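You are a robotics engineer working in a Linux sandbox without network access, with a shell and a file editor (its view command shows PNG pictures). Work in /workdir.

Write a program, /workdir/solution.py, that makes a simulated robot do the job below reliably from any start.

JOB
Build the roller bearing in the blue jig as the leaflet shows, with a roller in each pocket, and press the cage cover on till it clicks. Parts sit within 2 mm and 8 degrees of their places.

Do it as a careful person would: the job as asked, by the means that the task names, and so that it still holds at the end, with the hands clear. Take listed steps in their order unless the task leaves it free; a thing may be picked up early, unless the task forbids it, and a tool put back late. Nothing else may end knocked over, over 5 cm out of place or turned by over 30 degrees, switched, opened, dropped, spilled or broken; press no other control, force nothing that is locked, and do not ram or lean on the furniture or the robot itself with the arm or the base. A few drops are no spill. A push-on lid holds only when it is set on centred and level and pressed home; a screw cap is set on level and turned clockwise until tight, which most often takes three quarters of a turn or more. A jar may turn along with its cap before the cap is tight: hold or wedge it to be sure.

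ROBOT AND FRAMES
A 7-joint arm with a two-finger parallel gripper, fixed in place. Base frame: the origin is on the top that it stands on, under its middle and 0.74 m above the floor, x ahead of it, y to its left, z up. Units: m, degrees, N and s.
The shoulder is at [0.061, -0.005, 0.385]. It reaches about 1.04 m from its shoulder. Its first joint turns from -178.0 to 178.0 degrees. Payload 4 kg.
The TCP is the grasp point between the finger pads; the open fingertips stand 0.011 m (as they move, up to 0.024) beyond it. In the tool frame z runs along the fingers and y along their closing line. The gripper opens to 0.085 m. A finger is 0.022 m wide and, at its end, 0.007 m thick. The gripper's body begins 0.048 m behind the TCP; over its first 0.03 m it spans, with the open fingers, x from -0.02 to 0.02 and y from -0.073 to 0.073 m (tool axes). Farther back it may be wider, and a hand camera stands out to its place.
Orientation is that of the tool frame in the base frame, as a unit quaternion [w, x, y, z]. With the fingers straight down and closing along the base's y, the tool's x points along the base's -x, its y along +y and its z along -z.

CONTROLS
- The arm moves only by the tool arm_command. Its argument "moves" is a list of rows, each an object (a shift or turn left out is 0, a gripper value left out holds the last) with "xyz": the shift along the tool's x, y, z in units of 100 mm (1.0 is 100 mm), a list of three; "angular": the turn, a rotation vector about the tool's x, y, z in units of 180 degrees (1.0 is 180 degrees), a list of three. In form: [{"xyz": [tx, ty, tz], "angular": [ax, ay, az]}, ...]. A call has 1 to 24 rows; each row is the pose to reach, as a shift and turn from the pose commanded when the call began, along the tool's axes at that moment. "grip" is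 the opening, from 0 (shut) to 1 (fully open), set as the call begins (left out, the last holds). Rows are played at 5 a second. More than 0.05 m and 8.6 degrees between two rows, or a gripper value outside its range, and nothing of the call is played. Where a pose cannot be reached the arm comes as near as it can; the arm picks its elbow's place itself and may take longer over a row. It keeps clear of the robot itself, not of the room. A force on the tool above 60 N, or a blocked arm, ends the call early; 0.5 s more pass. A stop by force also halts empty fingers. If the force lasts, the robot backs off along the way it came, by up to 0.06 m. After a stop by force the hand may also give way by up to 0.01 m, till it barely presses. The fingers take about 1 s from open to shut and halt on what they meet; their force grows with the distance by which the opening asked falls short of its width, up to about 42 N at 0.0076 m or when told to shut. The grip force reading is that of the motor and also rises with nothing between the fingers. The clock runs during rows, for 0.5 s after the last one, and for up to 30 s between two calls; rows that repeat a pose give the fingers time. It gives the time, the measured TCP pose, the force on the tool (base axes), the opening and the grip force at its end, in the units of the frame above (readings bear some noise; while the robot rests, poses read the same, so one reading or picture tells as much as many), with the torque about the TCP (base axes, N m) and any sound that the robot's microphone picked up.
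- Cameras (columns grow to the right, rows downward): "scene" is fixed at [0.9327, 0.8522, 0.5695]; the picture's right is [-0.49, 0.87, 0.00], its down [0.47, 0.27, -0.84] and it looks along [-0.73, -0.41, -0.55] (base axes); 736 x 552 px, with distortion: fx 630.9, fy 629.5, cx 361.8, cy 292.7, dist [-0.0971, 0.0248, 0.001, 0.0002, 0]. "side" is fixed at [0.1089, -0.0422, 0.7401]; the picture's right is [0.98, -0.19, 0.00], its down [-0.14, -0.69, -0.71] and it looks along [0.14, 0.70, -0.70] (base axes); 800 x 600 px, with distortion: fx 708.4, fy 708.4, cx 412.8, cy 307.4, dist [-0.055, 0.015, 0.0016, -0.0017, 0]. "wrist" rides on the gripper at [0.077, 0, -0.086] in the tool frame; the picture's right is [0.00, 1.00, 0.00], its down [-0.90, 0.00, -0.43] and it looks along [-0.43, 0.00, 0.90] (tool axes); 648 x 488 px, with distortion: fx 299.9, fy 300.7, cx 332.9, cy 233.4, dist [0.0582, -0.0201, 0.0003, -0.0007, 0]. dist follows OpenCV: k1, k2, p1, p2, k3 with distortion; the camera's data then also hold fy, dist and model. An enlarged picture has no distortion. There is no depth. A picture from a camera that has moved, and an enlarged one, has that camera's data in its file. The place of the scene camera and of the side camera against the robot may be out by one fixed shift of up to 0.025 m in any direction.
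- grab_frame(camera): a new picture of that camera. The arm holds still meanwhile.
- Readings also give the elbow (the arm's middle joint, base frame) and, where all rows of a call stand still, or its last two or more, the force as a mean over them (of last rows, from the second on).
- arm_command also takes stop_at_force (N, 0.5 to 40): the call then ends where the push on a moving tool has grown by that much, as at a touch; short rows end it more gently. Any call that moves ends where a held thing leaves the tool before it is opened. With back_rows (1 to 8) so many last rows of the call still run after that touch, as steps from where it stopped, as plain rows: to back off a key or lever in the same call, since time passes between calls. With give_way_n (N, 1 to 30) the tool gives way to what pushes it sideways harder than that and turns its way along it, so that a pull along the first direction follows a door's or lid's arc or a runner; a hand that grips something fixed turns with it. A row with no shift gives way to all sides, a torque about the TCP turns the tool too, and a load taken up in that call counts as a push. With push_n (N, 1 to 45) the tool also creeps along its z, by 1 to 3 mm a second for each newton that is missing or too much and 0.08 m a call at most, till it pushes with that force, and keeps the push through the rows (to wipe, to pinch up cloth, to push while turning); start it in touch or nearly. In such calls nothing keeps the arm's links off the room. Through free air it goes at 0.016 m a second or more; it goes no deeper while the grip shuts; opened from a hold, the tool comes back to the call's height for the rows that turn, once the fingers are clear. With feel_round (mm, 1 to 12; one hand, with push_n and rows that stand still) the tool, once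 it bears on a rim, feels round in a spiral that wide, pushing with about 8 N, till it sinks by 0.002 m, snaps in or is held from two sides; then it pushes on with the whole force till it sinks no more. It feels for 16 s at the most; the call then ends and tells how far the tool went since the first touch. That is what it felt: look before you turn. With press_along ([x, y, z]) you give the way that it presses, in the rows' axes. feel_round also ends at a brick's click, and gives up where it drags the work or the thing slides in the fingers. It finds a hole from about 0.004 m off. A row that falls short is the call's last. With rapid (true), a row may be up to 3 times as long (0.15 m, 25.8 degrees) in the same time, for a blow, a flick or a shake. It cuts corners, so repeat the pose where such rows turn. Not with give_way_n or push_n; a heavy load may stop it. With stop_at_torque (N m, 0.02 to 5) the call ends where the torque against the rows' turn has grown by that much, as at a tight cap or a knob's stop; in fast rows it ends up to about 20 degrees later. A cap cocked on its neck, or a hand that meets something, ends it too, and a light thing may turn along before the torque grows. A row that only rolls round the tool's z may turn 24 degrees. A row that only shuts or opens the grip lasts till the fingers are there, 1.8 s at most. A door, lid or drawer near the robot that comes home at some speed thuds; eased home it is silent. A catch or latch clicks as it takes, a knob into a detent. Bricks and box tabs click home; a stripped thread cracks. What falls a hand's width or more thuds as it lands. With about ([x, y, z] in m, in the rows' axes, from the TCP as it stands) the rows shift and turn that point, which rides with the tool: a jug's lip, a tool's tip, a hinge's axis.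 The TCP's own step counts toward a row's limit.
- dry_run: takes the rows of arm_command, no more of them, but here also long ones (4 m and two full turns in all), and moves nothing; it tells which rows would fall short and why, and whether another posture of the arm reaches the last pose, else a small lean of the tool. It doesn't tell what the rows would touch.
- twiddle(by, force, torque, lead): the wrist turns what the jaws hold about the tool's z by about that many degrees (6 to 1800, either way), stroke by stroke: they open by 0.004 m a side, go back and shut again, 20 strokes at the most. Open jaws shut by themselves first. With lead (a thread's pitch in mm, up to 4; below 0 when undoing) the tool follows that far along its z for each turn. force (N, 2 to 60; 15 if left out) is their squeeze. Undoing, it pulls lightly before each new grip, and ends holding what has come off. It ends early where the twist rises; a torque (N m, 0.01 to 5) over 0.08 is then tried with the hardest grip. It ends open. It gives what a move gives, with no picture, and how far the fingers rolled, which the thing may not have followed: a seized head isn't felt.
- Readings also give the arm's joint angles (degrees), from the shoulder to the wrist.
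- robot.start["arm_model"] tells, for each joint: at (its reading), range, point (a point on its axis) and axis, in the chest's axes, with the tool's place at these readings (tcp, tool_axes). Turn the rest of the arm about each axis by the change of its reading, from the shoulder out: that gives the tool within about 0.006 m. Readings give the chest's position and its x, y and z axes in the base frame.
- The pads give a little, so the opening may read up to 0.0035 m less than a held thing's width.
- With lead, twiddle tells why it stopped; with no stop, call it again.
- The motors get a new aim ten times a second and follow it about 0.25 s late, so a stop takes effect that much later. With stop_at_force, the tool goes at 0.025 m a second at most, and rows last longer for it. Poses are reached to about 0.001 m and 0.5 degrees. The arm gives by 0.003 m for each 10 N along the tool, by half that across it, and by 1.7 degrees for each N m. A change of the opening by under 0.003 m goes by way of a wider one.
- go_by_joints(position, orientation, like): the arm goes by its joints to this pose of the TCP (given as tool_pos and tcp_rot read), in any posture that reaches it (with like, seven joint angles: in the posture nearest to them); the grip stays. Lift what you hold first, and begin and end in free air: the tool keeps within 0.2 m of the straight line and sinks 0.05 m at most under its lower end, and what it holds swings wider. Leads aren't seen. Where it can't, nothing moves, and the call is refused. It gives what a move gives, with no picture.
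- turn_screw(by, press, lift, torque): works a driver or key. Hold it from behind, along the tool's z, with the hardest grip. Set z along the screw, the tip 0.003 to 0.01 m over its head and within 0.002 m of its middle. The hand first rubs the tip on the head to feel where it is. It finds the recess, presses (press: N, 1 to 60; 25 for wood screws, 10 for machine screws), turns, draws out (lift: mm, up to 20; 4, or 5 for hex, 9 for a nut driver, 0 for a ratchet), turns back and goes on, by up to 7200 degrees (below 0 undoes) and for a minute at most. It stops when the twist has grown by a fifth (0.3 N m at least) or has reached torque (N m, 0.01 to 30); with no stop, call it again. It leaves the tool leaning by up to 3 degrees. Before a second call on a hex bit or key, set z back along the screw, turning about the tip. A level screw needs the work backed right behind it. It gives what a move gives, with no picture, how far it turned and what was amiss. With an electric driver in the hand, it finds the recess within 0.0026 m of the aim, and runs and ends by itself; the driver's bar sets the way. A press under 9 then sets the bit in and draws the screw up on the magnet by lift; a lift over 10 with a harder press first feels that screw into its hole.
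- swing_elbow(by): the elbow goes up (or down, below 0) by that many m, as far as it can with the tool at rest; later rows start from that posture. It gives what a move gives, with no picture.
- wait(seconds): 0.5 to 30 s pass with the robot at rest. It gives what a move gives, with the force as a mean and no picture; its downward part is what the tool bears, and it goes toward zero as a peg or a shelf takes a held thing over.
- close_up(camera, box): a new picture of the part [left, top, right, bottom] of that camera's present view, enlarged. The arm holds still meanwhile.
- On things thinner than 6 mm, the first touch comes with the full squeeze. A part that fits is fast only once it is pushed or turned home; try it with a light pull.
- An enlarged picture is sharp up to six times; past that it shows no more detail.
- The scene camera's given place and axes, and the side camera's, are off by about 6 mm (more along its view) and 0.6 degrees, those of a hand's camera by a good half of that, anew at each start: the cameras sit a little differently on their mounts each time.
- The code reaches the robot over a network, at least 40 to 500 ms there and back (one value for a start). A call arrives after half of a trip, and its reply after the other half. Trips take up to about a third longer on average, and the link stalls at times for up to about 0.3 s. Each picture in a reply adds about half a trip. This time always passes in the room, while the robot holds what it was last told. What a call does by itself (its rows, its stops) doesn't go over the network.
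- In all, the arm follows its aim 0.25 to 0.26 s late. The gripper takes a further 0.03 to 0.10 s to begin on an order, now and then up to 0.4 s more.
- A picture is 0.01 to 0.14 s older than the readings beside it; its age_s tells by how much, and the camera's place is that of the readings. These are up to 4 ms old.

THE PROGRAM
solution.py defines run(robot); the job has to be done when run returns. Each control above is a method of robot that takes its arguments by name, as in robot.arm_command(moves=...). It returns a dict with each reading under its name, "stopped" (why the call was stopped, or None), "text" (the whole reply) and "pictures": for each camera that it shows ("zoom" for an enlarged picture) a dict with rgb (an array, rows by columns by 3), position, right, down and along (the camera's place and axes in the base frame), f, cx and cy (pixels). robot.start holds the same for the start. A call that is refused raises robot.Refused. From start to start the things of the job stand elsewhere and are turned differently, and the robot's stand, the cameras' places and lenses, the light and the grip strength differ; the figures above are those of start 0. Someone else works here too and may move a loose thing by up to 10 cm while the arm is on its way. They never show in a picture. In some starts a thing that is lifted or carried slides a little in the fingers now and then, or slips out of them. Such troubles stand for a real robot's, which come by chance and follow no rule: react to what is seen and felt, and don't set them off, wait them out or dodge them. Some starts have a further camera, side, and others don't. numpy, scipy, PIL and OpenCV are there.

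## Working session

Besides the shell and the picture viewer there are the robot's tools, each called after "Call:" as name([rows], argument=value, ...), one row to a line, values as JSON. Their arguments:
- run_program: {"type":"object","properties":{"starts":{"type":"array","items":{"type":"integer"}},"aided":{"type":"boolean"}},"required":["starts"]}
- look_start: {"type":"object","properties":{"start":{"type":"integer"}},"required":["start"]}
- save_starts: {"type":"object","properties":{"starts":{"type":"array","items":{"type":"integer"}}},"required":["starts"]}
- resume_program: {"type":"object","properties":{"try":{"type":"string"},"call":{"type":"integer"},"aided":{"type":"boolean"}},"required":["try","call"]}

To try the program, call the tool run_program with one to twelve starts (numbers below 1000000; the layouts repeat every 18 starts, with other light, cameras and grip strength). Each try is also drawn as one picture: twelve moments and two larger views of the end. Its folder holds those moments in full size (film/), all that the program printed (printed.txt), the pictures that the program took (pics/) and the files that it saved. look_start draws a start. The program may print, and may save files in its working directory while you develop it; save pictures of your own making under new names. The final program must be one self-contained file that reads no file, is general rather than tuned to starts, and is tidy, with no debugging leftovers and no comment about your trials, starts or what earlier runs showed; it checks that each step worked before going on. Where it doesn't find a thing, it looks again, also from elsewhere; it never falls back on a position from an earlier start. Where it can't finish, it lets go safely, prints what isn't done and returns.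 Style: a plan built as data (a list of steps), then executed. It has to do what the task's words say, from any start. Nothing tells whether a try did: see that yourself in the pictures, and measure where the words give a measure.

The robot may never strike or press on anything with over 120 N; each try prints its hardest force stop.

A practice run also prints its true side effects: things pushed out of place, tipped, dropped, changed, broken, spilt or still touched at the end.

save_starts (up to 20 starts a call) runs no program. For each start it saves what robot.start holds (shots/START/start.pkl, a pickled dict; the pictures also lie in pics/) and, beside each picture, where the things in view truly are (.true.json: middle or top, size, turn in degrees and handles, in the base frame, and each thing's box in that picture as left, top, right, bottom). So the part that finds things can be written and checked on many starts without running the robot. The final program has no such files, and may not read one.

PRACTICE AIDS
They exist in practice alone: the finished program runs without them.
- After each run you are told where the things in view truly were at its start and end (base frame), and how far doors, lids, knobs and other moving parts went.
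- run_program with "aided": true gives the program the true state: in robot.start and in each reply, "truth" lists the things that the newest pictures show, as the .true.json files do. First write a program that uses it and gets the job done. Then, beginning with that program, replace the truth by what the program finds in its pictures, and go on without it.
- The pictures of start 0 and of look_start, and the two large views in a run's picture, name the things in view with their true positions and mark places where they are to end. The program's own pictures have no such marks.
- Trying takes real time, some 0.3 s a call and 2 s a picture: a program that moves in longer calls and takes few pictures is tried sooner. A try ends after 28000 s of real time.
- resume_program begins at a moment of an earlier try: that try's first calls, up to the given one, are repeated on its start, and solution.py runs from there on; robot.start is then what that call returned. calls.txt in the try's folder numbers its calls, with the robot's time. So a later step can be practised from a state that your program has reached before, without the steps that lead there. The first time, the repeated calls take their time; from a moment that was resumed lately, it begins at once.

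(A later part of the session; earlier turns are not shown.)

Call:
run_program(starts=[1032,1035,1038,1039,1040,1041,1042,1043,1044,1045,1046,1047])

```text
start 1032: the program ran to its end; ended at 898 s after 782 calls; force stops 0; side effects: none; picture: runs/035_start1032/film.png
truly, at the start (base frame, m): outer ring middle [0.253, -0.351, 0.014], turned 177.0 degrees; brass cage middle [0.155, -0.147, 0.012], turned -4.0 degrees; steel roller middle [0.223, -0.107, 0.01], turned -157.0 degrees; steel roller middle [0.31, -0.282, 0.01], turned 102.0 degrees; steel roller middle [0.528, -0.276, 0.01], turned -9.0 degrees; steel roller middle [0.594, -0.304, 0.01], turned 171.0 degrees; steel roller middle [0.33, -0.054, 0.01], turned 58.0 degrees; steel roller middle [0.293, -0.114, 0.007], turned -23.0 degrees; steel roller middle [0.507, -0.008, 0.007], turned 156.0 degrees; steel roller middle [0.435, -0.122, 0.01], turned 72.0 degrees; inner ring middle [0.186, -0.216, 0.017], turned 79.0 degrees; bronze cage cover middle [0.756, -0.181, 0.017], turned -36.0 degrees; round die insert middle [-0.07, -0.228, 0.007], turned 0.0 degrees
truly, at the end (base frame, m): outer ring middle [0.35, -0.183, 0.034], turned -153.0 degrees; brass cage middle [0.35, -0.183, 0.032], turned 0.0 degrees; steel roller middle [0.331, -0.164, 0.034], turned -168.0 degrees; steel roller middle [0.368, -0.164, 0.034], turned -168.0 degrees; steel roller middle [0.376, -0.183, 0.034], turned 19.0 degrees; steel roller middle [0.35, -0.156, 0.034], turned 108.0 degrees; steel roller middle [0.35, -0.209, 0.034], turned -32.0 degrees; steel roller middle [0.368, -0.201, 0.034], turned 168.0 degrees; steel roller middle [0.331, -0.202, 0.034], turned -58.0 degrees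; steel roller middle [0.323, -0.183, 0.034], turned 78.0 degrees; inner ring middle [0.35, -0.183, 0.037], turned 108.0 degrees; bronze cage cover middle [0.35, -0.183, 0.047], turned -103.0 degrees; drilled beech board middle [0.545, -0.083, 0.008], turned -2.0 degrees; leaflet middle [0.416, 0.122, 0.133], turned -7.0 degrees
The bearing is built.

start 1035: the program ran to its end; ended at 1514 s after 989 calls; force stops 0; side effects: none; picture: runs/035_start1035/film.png
truly, at the start (base frame, m): outer ring middle [0.289, -0.406, 0.014], turned 123.0 degrees; brass cage middle [0.264, -0.029, 0.012], turned -139.0 degrees; steel roller middle [0.439, -0.199, 0.01], turned -25.0 degrees; steel roller middle [0.616, -0.301, 0.01], turned 149.0 degrees; steel roller middle [0.373, -0.258, 0.01], turned 133.0 degrees; steel roller middle [0.671, -0.139, 0.01], turned -172.0 degrees; steel roller middle [0.354, -0.104, 0.01], turned -91.0 degrees; steel roller middle [0.556, -0.317, 0.01], turned 153.0 degrees; steel roller middle [0.759, -0.121, 0.01], turned -91.0 degrees; steel roller middle [0.485, -0.042, 0.01], turned -175.0 degrees; inner ring middle [0.275, -0.301, 0.017], turned 161.0 degrees; bronze cage cover middle [0.745, -0.288, 0.017], turned -8.0 degrees; leaflet middle [0.364, 0.156, 0.133], turned 1.0 degrees; drilled beech board middle [0.564, -0.159, 0.008], turned -5.0 degrees; small orange bin middle [0.79, 0.232, 0.05], turned 4.0 degrees
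truly, at the end (base frame, m): outer ring middle [0.35, -0.183, 0.034], turned 153.0 degrees; brass cage middle [0.35, -0.183, 0.032], turned -180.0 degrees; steel roller middle [0.324, -0.183, 0.034], turned 14.0 degrees; steel roller middle [0.368, -0.165, 0.034], turned -5.0 degrees; steel roller middle [0.331, -0.202, 0.034], turned -145.0 degrees; steel roller middle [0.349, -0.157, 0.034], turned 54.0 degrees; steel roller middle [0.376, -0.183, 0.034], turned -76.0 degrees; steel roller middle [0.369, -0.202, 0.034], turned 146.0 degrees; steel roller middle [0.331, -0.165, 0.034], turned -119.0 degrees; steel roller middle [0.35, -0.21, 0.034], turned 103.0 degrees; inner ring middle [0.35, -0.183, 0.037], turned -178.0 degrees; bronze cage cover middle [0.35, -0.183, 0.047], turned 38.0 degrees; drilled beech board middle [0.564, -0.159, 0.008], turned -5.0 degrees; leaflet middle [0.364, 0.156, 0.133], turned 1.0 degrees
set the cage in the outer ring: stopped in row 5: the held thing left the tool
put a roller in pocket 3: the roller is no longer where it was
put a roller in pocket 6: stopped in row 9: the held thing left the tool
put a roller in pocket 7: stopped in row 12: the held thing left the tool
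The bearing is built.

start 1038: the program ran to its end; ended at 852 s after 689 calls; force stops 0; side effects: none; picture: runs/035_start1038/film.png
truly, at the start (base frame, m): outer ring middle [0.104, 0.319, 0.014], turned -52.0 degrees; brass cage middle [0.258, 0.36, 0.012], turned -109.0 degrees; steel roller middle [0.246, 0.196, 0.018], turned -3.0 degrees; steel roller middle [0.589, 0.116, 0.01], turned 59.0 degrees; steel roller middle [0.554, 0.221, 0.01], turned -27.0 degrees; steel roller middle [0.765, 0.24, 0.01], turned -143.0 degrees; steel roller middle [0.735, 0.19, 0.01], turned 21.0 degrees; steel roller middle [0.428, 0.105, 0.01], turned -174.0 degrees; steel roller middle [0.677, 0.142, 0.01], turned 33.0 degrees; steel roller middle [0.62, 0.32, 0.01], turned -120.0 degrees; inner ring middle [0.344, 0.109, 0.017], turned -150.0 degrees; bronze cage cover middle [0.655, 0.243, 0.017], turned 26.0 degrees; ribbed beech block middle [0.655, 0.243, 0.007], turned 26.0 degrees; drilled beech board middle [0.493, 0.27, 0.008], turned 8.0 degrees
truly, at the end (base frame, m): outer ring middle [0.3, 0.217, 0.034], turned -105.0 degrees; brass cage middle [0.3, 0.217, 0.032], turned -133.0 degrees; steel roller middle [0.282, 0.198, 0.034], turned 14.0 degrees; steel roller middle [0.319, 0.199, 0.034], turned -6.0 degrees; steel roller middle [0.301, 0.191, 0.034], turned 49.0 degrees; steel roller middle [0.281, 0.235, 0.034], turned -38.0 degrees; steel roller middle [0.3, 0.243, 0.034], turned 105.0 degrees; steel roller middle [0.274, 0.216, 0.034], turned 169.0 degrees; steel roller middle [0.318, 0.236, 0.034], turned 52.0 degrees; steel roller middle [0.326, 0.218, 0.034], turned -143.0 degrees; inner ring middle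 [0.3, 0.217, 0.037], turned -144.0 degrees; bronze cage cover middle [0.3, 0.217, 0.047], turned 101.0 degrees; drilled beech board middle [0.493, 0.27, 0.008], turned 8.0 degrees; leaflet middle [0.268, 0.569, 0.133], turned -3.0 degrees; ribbed beech block middle [0.655, 0.243, 0.007], turned 26.0 degrees
put a roller in pocket 3: the fingers missed the roller
The bearing is built.

start 1039: the program ran to its end; ended at 1203 s after 825 calls; force stops 0; side effects: none; picture: runs/035_start1039/film.png
truly, at the start (base frame, m): outer ring middle [0.338, -0.373, 0.014], turned -67.0 degrees; brass cage middle [0.453, -0.11, 0.012], turned -120.0 degrees; steel roller middle [0.556, -0.163, 0.01], turned -165.0 degrees; steel roller middle [0.539, -0.322, 0.01], turned 130.0 degrees; steel roller middle [0.68, -0.299, 0.01], turned 77.0 degrees; steel roller middle [0.618, -0.161, 0.01], turned 151.0 degrees; steel roller middle [0.282, -0.151, 0.01], turned 46.0 degrees; steel roller middle [0.8, -0.32, 0.01], turned -48.0 degrees; steel roller middle [0.297, -0.188, 0.01], turned 78.0 degrees; steel roller middle [0.357, -0.12, 0.01], turned 36.0 degrees; inner ring middle [0.191, -0.244, 0.017], turned 109.0 degrees; bronze cage cover middle [0.794, -0.144, 0.017], turned 13.0 degrees; drilled beech board middle [0.61, -0.238, 0.008], turned 0.0 degrees
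truly, at the end (base frame, m): outer ring middle [0.4, -0.233, 0.034], turned -41.0 degrees; brass cage middle [0.4, -0.233, 0.032], turned -135.0 degrees; steel roller middle [0.374, -0.233, 0.034], turned -142.0 degrees; steel roller middle [0.381, -0.251, 0.034], turned -144.0 degrees; steel roller middle [0.4, -0.259, 0.034], turned 76.0 degrees; steel roller middle [0.399, -0.207, 0.034], turned 100.0 degrees; steel roller middle [0.418, -0.214, 0.034], turned 128.0 degrees; steel roller middle [0.381, -0.214, 0.034], turned -78.0 degrees; steel roller middle [0.426, -0.233, 0.034], turned 125.0 degrees; steel roller middle [0.418, -0.251, 0.034], turned 7.0 degrees; inner ring middle [0.4, -0.233, 0.037], turned 137.0 degrees; bronze cage cover middle [0.4, -0.233, 0.047], turned 41.0 degrees; drilled beech board middle [0.61, -0.238, 0.008], turned 0.0 degrees; leaflet middle [0.399, 0.112, 0.133], turned 6.0 degrees
put a roller in pocket 3: stopped in row 8: the held thing left the tool
put a roller in pocket 3: stopped in row 1: the held thing left the tool
The bearing is built.

start 1040: the program ran to its end; ended at 735 s after 642 calls; force stops 0; side effects: none; picture: runs/035_start1040/film.png
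truly, at the start (base frame, m): outer ring middle [0.259, -0.284, 0.014], turned -76.0 degrees; brass cage middle [0.457, -0.327, 0.012], turned 118.0 degrees; steel roller middle [0.567, -0.05, 0.01], turned -145.0 degrees; steel roller middle [0.512, -0.075, 0.01], turned 86.0 degrees; steel roller middle [0.758, -0.146, 0.01], turned -7.0 degrees; steel roller middle [0.42, -0.117, 0.01], turned -125.0 degrees; steel roller middle [0.594, -0.289, 0.01], turned -64.0 degrees; steel roller middle [0.773, -0.277, 0.01], turned -11.0 degrees; steel roller middle [0.336, -0.179, 0.018], turned 94.0 degrees; steel roller middle [0.861, -0.182, 0.01], turned -32.0 degrees; inner ring middle [0.287, -0.1, 0.017], turned 43.0 degrees; bronze cage cover middle [0.689, -0.075, 0.017], turned -13.0 degrees; round die insert middle [-0.02, -0.228, 0.007], turned 0.0 degrees; bronze guide bush middle [-0.013, -0.158, 0.013], turned 0.0 degrees; round die insert middle [-0.075, -0.228, 0.007], turned 0.0 degrees
truly, at the end (base frame, m): outer ring middle [0.4, -0.183, 0.034], turned -53.0 degrees; brass cage middle [0.4, -0.183, 0.032], turned 90.0 degrees; steel roller middle [0.419, -0.202, 0.034], turned 174.0 degrees; steel roller middle [0.382, -0.202, 0.034], turned 146.0 degrees; steel roller middle [0.419, -0.165, 0.034], turned 60.0 degrees; steel roller middle [0.374, -0.183, 0.034], turned -34.0 degrees; steel roller middle [0.4, -0.209, 0.034], turned -124.0 degrees; steel roller middle [0.4, -0.157, 0.034], turned -75.0 degrees; steel roller middle [0.427, -0.183, 0.034], turned 105.0 degrees; inner ring middle [0.4, -0.183, 0.037], turned 35.0 degrees; bronze cage cover middle [0.4, -0.183, 0.047], turned -102.0 degrees; drilled beech board middle [0.61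, -0.188, 0.008], turned 0.0 degrees; leaflet middle [0.362, 0.127, 0.133], turned 2.0 degrees; ribbed beech block middle [0.689, -0.075, 0.007], turned -13.0 degrees
The bearing is built.

start 1041: the program ran to its end; ended at 839 s after 712 calls; force stops 0; side effects: none; picture: runs/035_start1041/film.png
truly, at the start (base frame, m): outer ring middle [0.316, 0.204, 0.014], turned -141.0 degrees; brass cage middle [0.333, 0.368, 0.012], turned 144.0 degrees; steel roller middle [0.753, 0.137, 0.01], turned 56.0 degrees; steel roller middle [0.605, 0.355, 0.01], turned -176.0 degrees; steel roller middle [0.859, 0.188, 0.01], turned 91.0 degrees; steel roller middle [0.941, 0.275, 0.01], turned 16.0 degrees; steel roller middle [0.719, 0.107, 0.01], turned -2.0 degrees; steel roller middle [0.393, 0.296, 0.01], turned -29.0 degrees; steel roller middle [0.537, 0.145, 0.01], turned 150.0 degrees; steel roller middle [0.644, 0.301, 0.01], turned 36.0 degrees; inner ring middle [0.217, 0.047, 0.017], turned 37.0 degrees; bronze cage cover middle [0.9, 0.154, 0.017], turned -22.0 degrees; drilled beech board middle [0.71, 0.212, 0.008], turned 0.0 degrees; leaflet middle [0.547, 0.562, 0.133], turned 5.0 degrees; ribbed beech block middle [0.9, 0.154, 0.007], turned -22.0 degrees
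truly, at the end (base frame, m): outer ring middle [0.5, 0.217, 0.034], turned -149.0 degrees; brass cage middle [0.5, 0.217, 0.032], turned 133.0 degrees; steel roller middle [0.526, 0.217, 0.034], turned 29.0 degrees; steel roller middle [0.499, 0.191, 0.034], turned -125.0 degrees; steel roller middle [0.501, 0.243, 0.034], turned 166.0 degrees; steel roller middle [0.482, 0.236, 0.034], turned -32.0 degrees; steel roller middle [0.518, 0.199, 0.034], turned -60.0 degrees; steel roller middle [0.519, 0.235, 0.034], turned -36.0 degrees; steel roller middle [0.474, 0.218, 0.034], turned 14.0 degrees; inner ring middle [0.5, 0.217, 0.037], turned 56.0 degrees; bronze cage cover middle [0.5, 0.217, 0.047], turned 30.0 degrees; drilled beech board middle [0.71, 0.212, 0.008], turned 0.0 degrees; leaflet middle [0.547, 0.562, 0.133], turned 5.0 degrees
The bearing is built.

start 1042: the program ran to its end; ended at 879 s after 657 calls; force stops 0; side effects: none; picture: runs/035_start1042/film.png
truly, at the start (base frame, m): outer ring middle [0.61, 0.345, 0.014], turned -57.0 degrees; brass cage middle [0.346, 0.226, 0.012], turned -147.0 degrees; steel roller middle [0.693, 0.124, 0.01], turned -157.0 degrees; steel roller middle [0.538, 0.11, 0.01], turned 42.0 degrees; steel roller middle [0.861, 0.258, 0.01], turned 8.0 degrees; steel roller middle [0.751, 0.135, 0.01], turned 17.0 degrees; steel roller middle [0.414, 0.334, 0.01], turned -173.0 degrees; steel roller middle [0.531, 0.269, 0.018], turned 101.0 degrees; steel roller middle [0.529, 0.347, 0.01], turned 149.0 degrees; steel roller middle [0.558, 0.195, 0.018], turned -31.0 degrees; inner ring middle [0.384, 0.023, 0.017], turned 132.0 degrees; bronze cage cover middle [0.764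, 0.324, 0.017], turned -4.0 degrees; leaflet middle [0.497, 0.547, 0.133], turned 9.0 degrees; drilled beech board middle [0.71, 0.212, 0.008], turned 0.0 degrees
truly, at the end (base frame, m): outer ring middle [0.5, 0.217, 0.034], turned -57.0 degrees; brass cage middle [0.5, 0.217, 0.032], turned -134.0 degrees; steel roller middle [0.519, 0.199, 0.034], turned 150.0 degrees; steel roller middle [0.501, 0.191, 0.034], turned 127.0 degrees; steel roller middle [0.481, 0.235, 0.034], turned -57.0 degrees; steel roller middle [0.518, 0.236, 0.034], turned 51.0 degrees; steel roller middle [0.5, 0.243, 0.034], turned -120.0 degrees; steel roller middle [0.482, 0.198, 0.034], turned 81.0 degrees; steel roller middle [0.527, 0.218, 0.034], turned 109.0 degrees; steel roller middle [0.474, 0.216, 0.034], turned -5.0 degrees; inner ring middle [0.5, 0.217, 0.037], turned 154.0 degrees; bronze cage cover middle [0.5, 0.217, 0.047], turned -40.0 degrees; drilled beech board middle [0.71, 0.212, 0.008], turned 0.0 degrees; leaflet middle [0.497, 0.547, 0.133], turned 9.0 degrees; ribbed beech block middle [0.764, 0.324, 0.007], turned -4.0 degrees
The bearing is built.

start 1043: the program ran to its end; ended at 1626 s after 1092 calls; force stops 0; side effects: none; picture: runs/035_start1043/film.png
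truly, at the start (base frame, m): outer ring middle [0.34, -0.356, 0.014], turned 61.0 degrees; brass cage middle [0.296, -0.194, 0.012], turned -74.0 degrees; steel roller middle [0.703, -0.269, 0.01], turned 41.0 degrees; steel roller middle [0.89, -0.245, 0.01], turned -116.0 degrees; steel roller middle [0.424, -0.347, 0.01], turned -107.0 degrees; steel roller middle [0.704, -0.359, 0.01], turned -75.0 degrees; steel roller middle [0.417, -0.16, 0.01], turned 119.0 degrees; steel roller middle [0.435, -0.123, 0.01], turned -141.0 degrees; steel roller middle [0.45, -0.301, 0.01], turned 74.0 degrees; steel roller middle [0.559, -0.173, 0.01], turned -36.0 degrees; inner ring middle [0.173, -0.35, 0.017], turned 51.0 degrees; bronze cage cover middle [0.771, -0.374, 0.017], turned 0.0 degrees
truly, at the end (base frame, m): outer ring middle [0.45, -0.233, 0.034], turned 88.0 degrees; brass cage middle [0.45, -0.233, 0.032], turned -91.0 degrees; steel roller middle [0.45, -0.259, 0.034], turned 34.0 degrees; steel roller middle [0.431, -0.214, 0.034], turned -144.0 degrees; steel roller middle [0.45, -0.206, 0.034], turned -58.0 degrees; steel roller middle [0.468, -0.214, 0.034], turned 2.0 degrees; steel roller middle [0.468, -0.251, 0.034], turned 104.0 degrees; steel roller middle [0.476, -0.233, 0.034], turned -125.0 degrees; steel roller middle [0.431, -0.251, 0.034], turned -175.0 degrees; steel roller middle [0.424, -0.232, 0.034], turned -9.0 degrees; inner ring middle [0.45, -0.233, 0.037], turned 96.0 degrees; bronze cage cover middle [0.45, -0.233, 0.047], turned -30.0 degrees; leaflet middle [0.418, 0.032, 0.133], turned -2.0 degrees; drilled beech board middle [0.668, -0.215, 0.008], turned 2.0 degrees; ribbed beech block middle [0.771, -0.374, 0.007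], turned 0.0 degrees
set the outer ring in the jig: stopped in row 7: the held thing left the tool
put a roller in pocket 6: stopped in row 1: the held thing left the tool
put a roller in pocket 7: stopped in row 7: the held thing left the tool
put a roller in pocket 7: the roller has left the fingers
put a roller in pocket 8: stopped in row 10: the held thing left the tool
The bearing is built.

start 1044: the program ran to its end; ended at 2071 s after 1356 calls; force stops 0; side effects: none; picture: runs/035_start1044/film.png
truly, at the start (base frame, m): outer ring middle [0.136, 0.333, 0.014], turned -136.0 degrees; brass cage middle [0.046, 0.544, 0.012], turned 118.0 degrees; steel roller middle [0.092, 0.458, 0.01], turned -121.0 degrees; steel roller middle [0.176, 0.393, 0.01], turned 24.0 degrees; steel roller middle [0.226, 0.642, 0.01], turned -65.0 degrees; steel roller middle [0.198, 0.692, 0.01], turned -75.0 degrees; steel roller middle [0.447, 0.564, 0.01], turned 104.0 degrees; steel roller middle [0.416, 0.65, 0.01], turned 90.0 degrees; steel roller middle [0.195, 0.626, 0.007], turned -85.0 degrees; steel roller middle [0.401, 0.798, 0.01], turned 90.0 degrees; inner ring middle [0.007, 0.384, 0.017], turned 150.0 degrees; bronze cage cover middle [0.45, 0.734, 0.017], turned 81.0 degrees; drilled beech board middle [0.383, 0.555, 0.008], turned 71.0 degrees
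truly, at the end (base frame, m): outer ring middle [0.2, 0.507, 0.034], turned -121.0 degrees; brass cage middle [0.2, 0.507, 0.032], turned 136.0 degrees; steel roller middle [0.219, 0.489, 0.034], turned -78.0 degrees; steel roller middle [0.174, 0.507, 0.034], turned -59.0 degrees; steel roller middle [0.218, 0.525, 0.034], turned -104.0 degrees; steel roller middle [0.182, 0.488, 0.034], turned -112.0 degrees; steel roller middle [0.2, 0.533, 0.034], turned -146.0 degrees; steel roller middle [0.182, 0.525, 0.034], turned 162.0 degrees; steel roller middle [0.131, 0.444, 0.007], turned 136.0 degrees; steel roller middle [0.201, 0.481, 0.034], turned 100.0 degrees; inner ring middle [0.007, 0.384, 0.017], turned 150.0 degrees; bronze cage cover middle [0.45, 0.734, 0.017], turned 81.0 degrees; bronze guide bush middle [-0.11, 0.233, 0.013], turned 45.0 degrees; round die insert middle [-0.065, 0.178, 0.007], turned 45.0 degrees; leaflet middle [-0.08, 0.705, 0.133], turned 58.0 degrees; bronze guide bush middle [-0.154, 0.189, 0.013], turned 45.0 degrees
put a roller in pocket 2: the roller has left the fingers
put a roller in pocket 3: stopped in row 9: the held thing left the tool
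put a roller in pocket 5: the arm fell short of its pose
put a roller in pocket 6: stopped in row 1: the held thing left the tool
put a roller in pocket 7: the arm fell short of its pose
put a roller in pocket 8: the arm fell short of its pose
put a roller in pocket 8: the arm fell short of its pose
put a roller in pocket 8: no roller was found
put a roller in pocket 8: no roller was found
put a roller in pocket 8: the arm fell short of its pose
put a roller in pocket 8: the arm fell short of its pose
Not done: put a roller in pocket 8; set the inner ring between the rollers; lay the cover on the cage; press the cover on till it clicks

start 1045: the program ran to its end; ended at 991 s after 748 calls; force stops 0; side effects: none; picture: runs/035_start1045/film.png
truly, at the start (base frame, m): outer ring middle [0.362, -0.042, 0.014], turned 50.0 degrees; brass cage middle [0.115, -0.231, 0.012], turned 0.0 degrees; steel roller middle [0.3, -0.267, 0.01], turned 74.0 degrees; steel roller middle [0.446, -0.225, 0.018], turned -124.0 degrees; steel roller middle [0.363, -0.14, 0.018], turned -21.0 degrees; steel roller middle [0.512, -0.252, 0.01], turned -155.0 degrees; steel roller middle [0.26, -0.173, 0.01], turned 61.0 degrees; steel roller middle [0.271, -0.21, 0.01], turned 29.0 degrees; steel roller middle [0.834, -0.226, 0.01], turned 25.0 degrees; steel roller middle [0.587, -0.099, 0.01], turned 20.0 degrees; inner ring middle [0.368, -0.32, 0.017], turned -148.0 degrees; bronze cage cover middle [0.77, -0.182, 0.017], turned 1.0 degrees; leaflet middle [0.46, 0.162, 0.133], turned -9.0 degrees
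truly, at the end (base frame, m): outer ring middle [0.4, -0.183, 0.034], turned 29.0 degrees; brass cage middle [0.4, -0.183, 0.032], turned 43.0 degrees; steel roller middle [0.426, -0.184, 0.034], turned 127.0 degrees; steel roller middle [0.381, -0.201, 0.034], turned -36.0 degrees; steel roller middle [0.418, -0.202, 0.034], turned -12.0 degrees; steel roller middle [0.374, -0.182, 0.034], turned -80.0 degrees; steel roller middle [0.4, -0.157, 0.034], turned 12.0 degrees; steel roller middle [0.419, -0.165, 0.034], turned 124.0 degrees; steel roller middle [0.382, -0.164, 0.034], turned -13.0 degrees; steel roller middle [0.399, -0.209, 0.034], turned -57.0 degrees; inner ring middle [0.4, -0.183, 0.037], turned -132.0 degrees; bronze cage cover middle [0.4, -0.183, 0.047], turned 38.0 degrees; drilled beech board middle [0.61, -0.188, 0.008], turned 0.0 degrees; leaflet middle [0.46, 0.162, 0.133], turned -9.0 degrees; ribbed beech block middle [0.77, -0.182, 0.007], turned 1.0 degrees
set the inner ring between the rollers: stopped in row 5: the held thing left the tool
The bearing is built.

start 1046: the program ran to its end; ended at 665 s after 598 calls; force stops 0; side effects: none; picture: runs/035_start1046/film.png
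truly, at the start (base frame, m): outer ring middle [0.627, 0.338, 0.014], turned 70.0 degrees; brass cage middle [0.335, 0.101, 0.012], turned -57.0 degrees; steel roller middle [0.448, 0.251, 0.018], turned -108.0 degrees; steel roller middle [0.473, 0.335, 0.01], turned 77.0 degrees; steel roller middle [0.474, 0.166, 0.018], turned -107.0 degrees; steel roller middle [0.512, 0.31, 0.01], turned 124.0 degrees; steel roller middle [0.443, 0.32, 0.01], turned -76.0 degrees; steel roller middle [0.411, 0.36, 0.01], turned -128.0 degrees; steel roller middle [0.663, 0.121, 0.01], turned 102.0 degrees; steel roller middle [0.611, 0.137, 0.01], turned 38.0 degrees; inner ring middle [0.375, 0.267, 0.017], turned 13.0 degrees; bronze cage cover middle [0.883, 0.156, 0.017], turned -16.0 degrees
truly, at the end (base frame, m): outer ring middle [0.5, 0.217, 0.034], turned 70.0 degrees; brass cage middle [0.501, 0.217, 0.032], turned -45.0 degrees; steel roller middle [0.527, 0.217, 0.034], turned -76.0 degrees; steel roller middle [0.519, 0.235, 0.034], turned 75.0 degrees; steel roller middle [0.519, 0.199, 0.034], turned 146.0 degrees; steel roller middle [0.501, 0.191, 0.034], turned 173.0 degrees; steel roller middle [0.5, 0.243, 0.034], turned -25.0 degrees; steel roller middle [0.482, 0.235, 0.034], turned 147.0 degrees; steel roller middle [0.483, 0.198, 0.034], turned 129.0 degrees; steel roller middle [0.475, 0.217, 0.034], turned 26.0 degrees; inner ring middle [0.5, 0.217, 0.037], turned 5.0 degrees; bronze cage cover middle [0.501, 0.217, 0.047], turned 30.0 degrees; drilled beech board middle [0.71, 0.212, 0.008], turned 0.0 degrees; leaflet middle [0.451, 0.516, 0.133], turned -1.0 degrees
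The bearing is built.

start 1047: the program ran to its end; ended at 842 s after 623 calls; force stops 0; side effects: none; picture: runs/035_start1047/film.png
truly, at the start (base frame, m): outer ring middle [0.168, -0.326, 0.014], turned -104.0 degrees; brass cage middle [0.306, -0.363, 0.012], turned -115.0 degrees; steel roller middle [0.628, -0.328, 0.01], turned -96.0 degrees; steel roller middle [0.571, -0.164, 0.01], turned -97.0 degrees; steel roller middle [0.48, -0.186, 0.01], turned 9.0 degrees; steel roller middle [0.29, -0.211, 0.018], turned 68.0 degrees; steel roller middle [0.427, -0.356, 0.01], turned -26.0 degrees; steel roller middle [0.586, -0.105, 0.01], turned -25.0 degrees; steel roller middle [0.779, -0.222, 0.01], turned -83.0 degrees; steel roller middle [0.434, -0.288, 0.01], turned -156.0 degrees; inner ring middle [0.208, -0.076, 0.017], turned 29.0 degrees; bronze cage cover middle [0.727, -0.175, 0.017], turned -2.0 degrees; drilled beech board middle [0.563, -0.25, 0.008], turned -4.0 degrees; ribbed beech block middle [0.727, -0.175, 0.007], turned -2.0 degrees
truly, at the end (base frame, m): outer ring middle [0.35, -0.233, 0.034], turned -67.0 degrees; brass cage middle [0.35, -0.233, 0.032], turned -90.0 degrees; steel roller middle [0.349, -0.207, 0.034], turned -168.0 degrees; steel roller middle [0.368, -0.252, 0.034], turned -119.0 degrees; steel roller middle [0.331, -0.252, 0.034], turned 142.0 degrees; steel roller middle [0.376, -0.233, 0.034], turned 104.0 degrees; steel roller middle [0.35, -0.259, 0.034], turned -76.0 degrees; steel roller middle [0.368, -0.215, 0.034], turned 40.0 degrees; steel roller middle [0.331, -0.215, 0.034], turned -114.0 degrees; steel roller middle [0.324, -0.234, 0.034], turned -128.0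 degrees; inner ring middle [0.35, -0.233, 0.037], turned 26.0 degrees; bronze cage cover middle [0.35, -0.233, 0.047], turned 42.0 degrees; drilled beech board middle [0.563, -0.25, 0.008], turned -4.0 degrees; leaflet middle [0.348, 0.134, 0.133], turned 11.0 degrees
The bearing is built.
```

```bash
cd /workdir; grep "inspect <roller" runs/035_start1040/debug.txt | cut -c1-120; echo; grep -nE "TROUBLE|chosen|examined|parked|DRY|reply|STEP|from afar" runs/035_start1044/debug.txt | cut -c1-330 | sed -n 14,140p
```

```text
[216|v47] inspect <roller [ 372.78 -182.1    32.64] tilt 2.2 m 0.95> [-1.33  1.   -1.36] -1.10
[260|v54] inspect <roller [ 381.15 -201.97   33.11] tilt 2.0 m 1.00> [-0.55 -0.59 -0.89] -0.66
[301|v61] inspect <roller [ 400.22 -209.6    33.45] tilt 1.0 m 1.00> [ 0.24 -0.66 -0.55] -0.43
[341|v68] inspect <roller [ 417.82 -201.31   33.25] tilt 1.9 m 1.00> [-0.43  0.04 -0.75] -0.52
[384|v75] inspect <roller [ 425.33 -183.3    33.54] tilt 2.2 m 1.00> [-0.48 -0.22 -0.46] -0.19
[425|v82] inspect <roller [ 417.24 -164.54   32.97] tilt 2.3 m 1.00> [-0.99  0.26 -1.03] -0.76
[471|v89] inspect <roller [ 399.93 -156.29   32.3 ] tilt 2.6 m 0.99> [-0.02  0.95 -1.7 ] -1.40
[542|v101] inspect <roller [ 380.95 -164.72   32.72] tilt 3.1 m 0.99> [-0.73  0.1  -1.28] -0.91

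42:[180|v42] chosen 0.00 Grip(cost=(0.0), width=0.014, yaw=(1.3089969389957472), tilt=(0.0), low=(0.002), ahead=(-0.010999994400000001))
46:[192|v44] chosen 0.15 0.79
53:[215|v47] STEP put a roller in pocket 2 0
56:[221|v49] examined <roller [194.84 625.91   6.65] lying 5.2 m 0.92>
57:[222|v49] chosen 0.46 Grip(cost=(0.06981317007977339), width=0.014, yaw=(0.09017256638655534), tilt=(0.8028514559173918), low=(-0.0062000000000000015), ahead=(-0.007282484150097936))
63:[237|v51] chosen 0.47 (([0.1 , 0.39, 0.  ]), (1.4670007920456505))
65:[240|v51]   reply: ['stopped: the held thing left the tool; the commanded pose is now the measured one'] [0.1561, 0.6206, 0.1788] [-0.4, 0.2, -0.4]
67:[242|v51] TROUBLE the roller has left the fingers 
68:[242|v51] STEP put a roller in pocket 2 1
74:[305|v69] examined <roller [446.92 564.16   9.62] tilt 0.0 m 1.00>
75:[308|v69] chosen 1.77 Grip(cost=(1.4), width=0.014, yaw=(6.021385919380436), tilt=(0.0), low=(0.002), ahead=(-0.003999994400000001))
79:[320|v71] chosen 0.07 1.57
86:[344|v74] STEP put a roller in pocket 3 0
89:[350|v76] examined <roller [160.26 632.76   6.76] lying 16.9 m 0.92>
90:[351|v76] chosen 0.41 Grip(cost=(0.06981317007977339), width=0.014, yaw=(0.29560243160041366), tilt=(0.8028514559173918), low=(-0.0062000000000000015), ahead=(-0.007282484150097936))
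96:[366|v78] chosen 0.46 (([0.1 , 0.39, 0.  ]), (1.4670007920456505))
100:[374|v79]   reply: ['stopped in row 11: the force on the tool'] [0.1075, 0.4082, 0.0276] [0.5, -0.5, -0.5]
101:[374|v79] parked <roller [105.47 389.12   9.85] tilt 0.2 m 0.95> [105. 390.   0.]
103:[383|v81] examined <roller [105.44 390.07   9.69] tilt 0.0 m 1.00>
104:[384|v81] chosen 0.01 Grip(cost=(0.0), width=0.014, yaw=(1.4398966328953218), tilt=(0.0), low=(0.002), ahead=(-0.010999994400000001))
108:[396|v83] chosen 0.30 2.36
109:[397|v83]   reply: ['stopped in row 9: the held thing left the tool; the commanded pose is now the measured one'] [0.1813, 0.5252, 0.1003] [-1.5, -0.1, 0.1]
110:[397|v83] TROUBLE stopped in row 9: the held thing left the tool 
111:[397|v83] STEP put a roller in pocket 3 1
123:[475|v106] examined <roller [415.87 650.73  10.2 ] tilt 0.0 m 1.00>
124:[479|v106] chosen 3.49 Grip(cost=(3.4609234839573415), width=0.014, yaw=(1.1780972450961724), tilt=(0.08726646259971647), low=(0.000605508116037469), ahead=(-0.003466680135373704))
128:[491|v108] chosen 0.30 2.36
135:[515|v111] STEP put a roller in pocket 4 0
137:[521|v113] examined <roller [175.92 392.57   9.83] tilt 0.0 m 1.00>
138:[522|v113] chosen 0.00 Grip(cost=(0.0), width=0.014, yaw=(1.308996938995747), tilt=(0.0), low=(0.002), ahead=(-0.010999994400000001))
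142:[534|v115] chosen 0.41 0.00
149:[559|v118] STEP put a roller in pocket 5 0
152:[565|v120] examined <roller [131.11 444.16   6.46] lying 46.1 m 0.86>
153:[566|v120] chosen 0.19 Grip(cost=(2.220446049250313e-16), width=0.014, yaw=(0.8044979963870353), tilt=(0.872664625997165), low=(-0.0062000000000000015), ahead=(-0.006141327413103864))
155:[569|v120]   reply: ["out of reach, approached as far as the arm can: row 6 (row 6: the arm would meet the robot's body; short by 0.007 m and 6.0 degrees)"] [0.095, 0.4071, 0.118] [0.9, -0.1, 0.7]
157:[570|v120] TROUBLE the arm fell short of its pose 
158:[570|v120] STEP put a roller in pocket 5 1
167:[636|v138] examined <roller [197.95 691.58   9.85] tilt 0.0 m 1.00>
168:[637|v138] chosen 0.02 Grip(cost=(0.0), width=0.014, yaw=(1.4398966328953224), tilt=(0.0), low=(0.002), ahead=(-0.010999994400000001))
172:[650|v140] chosen 0.17 0.79
179:[674|v143] STEP put a roller in pocket 6 0
181:[680|v145] examined <roller [ 91.88 458.31   9.91] tilt 0.0 m 1.00>
182:[681|v145] chosen 0.02 Grip(cost=(0.0), width=0.014, yaw=(1.5707963267948966), tilt=(0.0), low=(0.002), ahead=(-0.010999994400000001))
186:[693|v147] chosen 0.08 1.57
187:[694|v147]   reply: ['stopped in row 1: the held thing left the tool; the commanded pose is now the measured one'] [0.0911, 0.4584, 0.0761] [1.1, 0.8, 1.7]
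188:[694|v147] TROUBLE stopped in row 1: the held thing left the tool 
189:[694|v147] STEP put a roller in pocket 6 1
201:[770|v170] examined <roller [401.58 797.12   7.62] tilt 3.5 m 0.95>
202:[771|v170] chosen 4.76 Grip(cost=(4.683876229439748), width=0.014, yaw=(7.7166163135221915), tilt=(0.5235987755982988), low=(-0.006137376625953124), ahead=(-0.005590151243405047))
206:[784|v172] chosen 0.39 (([0.29, 0.61, 0.  ]), (1.2276588588646427))
208:[789|v173] parked <roller [284.15 616.28   7.59] tilt 0.4 m 0.98> [285. 615.   0.]
210:[799|v175] examined <roller [284.13 617.34   9.77] tilt 0.0 m 1.00>
211:[800|v175] chosen 0.02 Grip(cost=(0.0), width=0.014, yaw=(1.1780972450961726), tilt=(0.0), low=(0.002), ahead=(-0.010999994400000001))
215:[811|v177] chosen 0.08 1.57
222:[835|v180] STEP put a roller in pocket 7 0
225:[841|v182] examined <roller [131.16 444.35   6.8 ] lying 46.1 m 0.87>
226:[842|v182] chosen 0.19 Grip(cost=(2.220446049250312e-16), width=0.014, yaw=(0.8050655683046829), tilt=(0.872664625997165), low=(-0.0062000000000000015), ahead=(-0.006141327413103864))
228:[845|v182]   reply: ["out of reach, approached as far as the arm can: row 6 (row 6: the arm would meet the robot's body; short by 0.008 m and 5.0 degrees)"] [0.0949, 0.4075, 0.1174] [-1.0, 0.3, -0.1]
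230:[846|v182] TROUBLE the arm fell short of its pose 
231:[846|v182] STEP put a roller in pocket 7 1
237:[909|v200] examined <roller [ 89.2  457.58  10.02] tilt 0.0 m 1.00>
238:[910|v200] chosen 0.02 Grip(cost=(0.0), width=0.014, yaw=(1.5707963267948966), tilt=(0.0), low=(0.002), ahead=(-0.010999994400000001))
242:[923|v202] chosen 0.33 2.36
251:[947|v205] STEP put a roller in pocket 8 0
254:[953|v207] examined <roller [131.12 444.4    6.81] lying 46.1 m 0.87>
255:[954|v207] chosen 0.19 Grip(cost=(2.220446049250313e-16), width=0.014, yaw=(0.8050685080233972), tilt=(0.872664625997165), low=(-0.0062000000000000015), ahead=(-0.006141327413103864))
257:[957|v207]   reply: ["out of reach, approached as far as the arm can: row 6 (row 6: the arm would meet the robot's body; short by 0.008 m and 6.0 degrees)"] [0.0957, 0.4072, 0.1166] [0.6, -0.8, 1.0]
259:[958|v207] TROUBLE the arm fell short of its pose 
260:[958|v207] STEP put a roller in pocket 8 1
261:[959|v207]   reply: ["out of reach, approached as far as the arm can: row 2 (row 2: the arm would meet the robot's body; short by 0.025 m and 0.0 degrees)"] [0.0956, 0.407, 0.1556] [0.2, 0.1, 0.1]
270:[1018|v225] from afar [432.36 703.68  10.  ] 0.80 <roller [437.09 701.61  10.  ] tilt 0.0 m 0.00>
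273:[1024|v227] examined <roller [130.98 444.41   6.69] lying 46.2 m 0.86>
274:[1025|v227] chosen 0.19 Grip(cost=(2.2204460492503126e-16), width=0.014, yaw=(0.8061121548770461), tilt=(0.872664625997165), low=(-0.0062000000000000015), ahead=(-0.006141327413103864))
276:[1029|v227]   reply: ["out of reach, approached as far as the arm can: row 6 (row 6: the arm would meet the robot's body; short by 0.008 m and 6.0 degrees)"] [0.0947, 0.4079, 0.1168] [-0.4, -0.7, 0.2]
278:[1030|v227] TROUBLE the arm fell short of its pose 
279:[1030|v227] STEP put a roller in pocket 8 2
287:[1091|v245] from afar [352.86 591.18  10.  ] 0.55 <roller [368.07 583.56  10.01] tilt 0.0 m 0.00>
291:[1097|v247] from afar [334.86 547.68  10.  ] 0.51 <roller [353.7  541.71  10.01] tilt 0.0 m 0.00>
295:[1103|v249] from afar [412.86 522.18  10.  ] 0.59 <roller [397.84 526.86   9.99] tilt 0.0 m 0.00>
296:[1103|v249] TROUBLE no roller was found 
297:[1103|v249] STEP put a roller in pocket 8 3
303:[1162|v267] from afar [433.25 769.14  16.  ] 0.79 <roller [454.89 756.74  10.  ] tilt 0.0 m 0.00>
307:[1169|v269] from afar [461.75 700.14  16.  ] 0.74 <roller [439.52 700.75   9.99] tilt 0.0 m 0.00>
311:[1175|v271] from afar [468.36 765.18  10.  ] 0.73 <roller [444.45 767.82  10.  ] tilt 0.0 m 0.00>
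312:[1175|v271] TROUBLE no roller was found 
313:[1175|v271] STEP put a roller in pocket 8 4
320:[1236|v289] from afar [430.86 562.68  10.  ] 0.57 <roller [413.66 567.56  26.05] tilt 0.0 m 0.00>
323:[1242|v291] examined <roller [131.28 444.36   6.69] lying 46.2 m 0.85>
324:[1243|v291] chosen 0.19 Grip(cost=(2.2204460492503123e-16), width=0.014, yaw=(0.8063871176011871), tilt=(0.872664625997165), low=(-0.0062000000000000015), ahead=(-0.006141327413103864))
326:[1246|v291]   reply: ["out of reach, approached as far as the arm can: row 6 (row 6: the arm would meet the robot's body; short by 0.007 m and 6.0 degrees)"] [0.0953, 0.4081, 0.1172] [-0.9, 1.1, 0.6]
328:[1247|v291] TROUBLE the arm fell short of its pose 
329:[1247|v291] STEP put a roller in pocket 8 5
341:[1312|v309] from afar [267.36 513.18  18.  ] 0.39 <roller [276.03 521.96   9.99] tilt 0.0 m 0.37>
345:[1318|v311] examined <roller [277.   525.08  10.  ] tilt 0.0 m 0.36>
349:[1324|v313] from afar [129.36 505.68  18.  ] 0.44 <roller [123.84 494.18   9.99] tilt 0.0 m 0.37>
353:[1331|v315] examined <roller [126.18 500.35  17.95] tilt 0.0 m 0.44>
356:[1338|v317] examined <roller [131.25 444.68   6.79] lying 46.1 m 0.86>
357:[1339|v317] chosen 0.19 Grip(cost=(2.2204460492503128e-16), width=0.014, yaw=(0.8046655623543261), tilt=(0.872664625997165), low=(-0.0062000000000000015), ahead=(-0.006141327413103864))
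359:[1342|v317]   reply: ["out of reach, approached as far as the arm can: row 6 (row 6: the arm would meet the robot's body; short by 0.008 m and 6.0 degrees)"] [0.0937, 0.4072, 0.1194] [-0.1, 0.8, 0.2]
361:[1343|v317] TROUBLE the arm fell short of its pose 
362:[1343|v317] STEP take the hand clear 0
```

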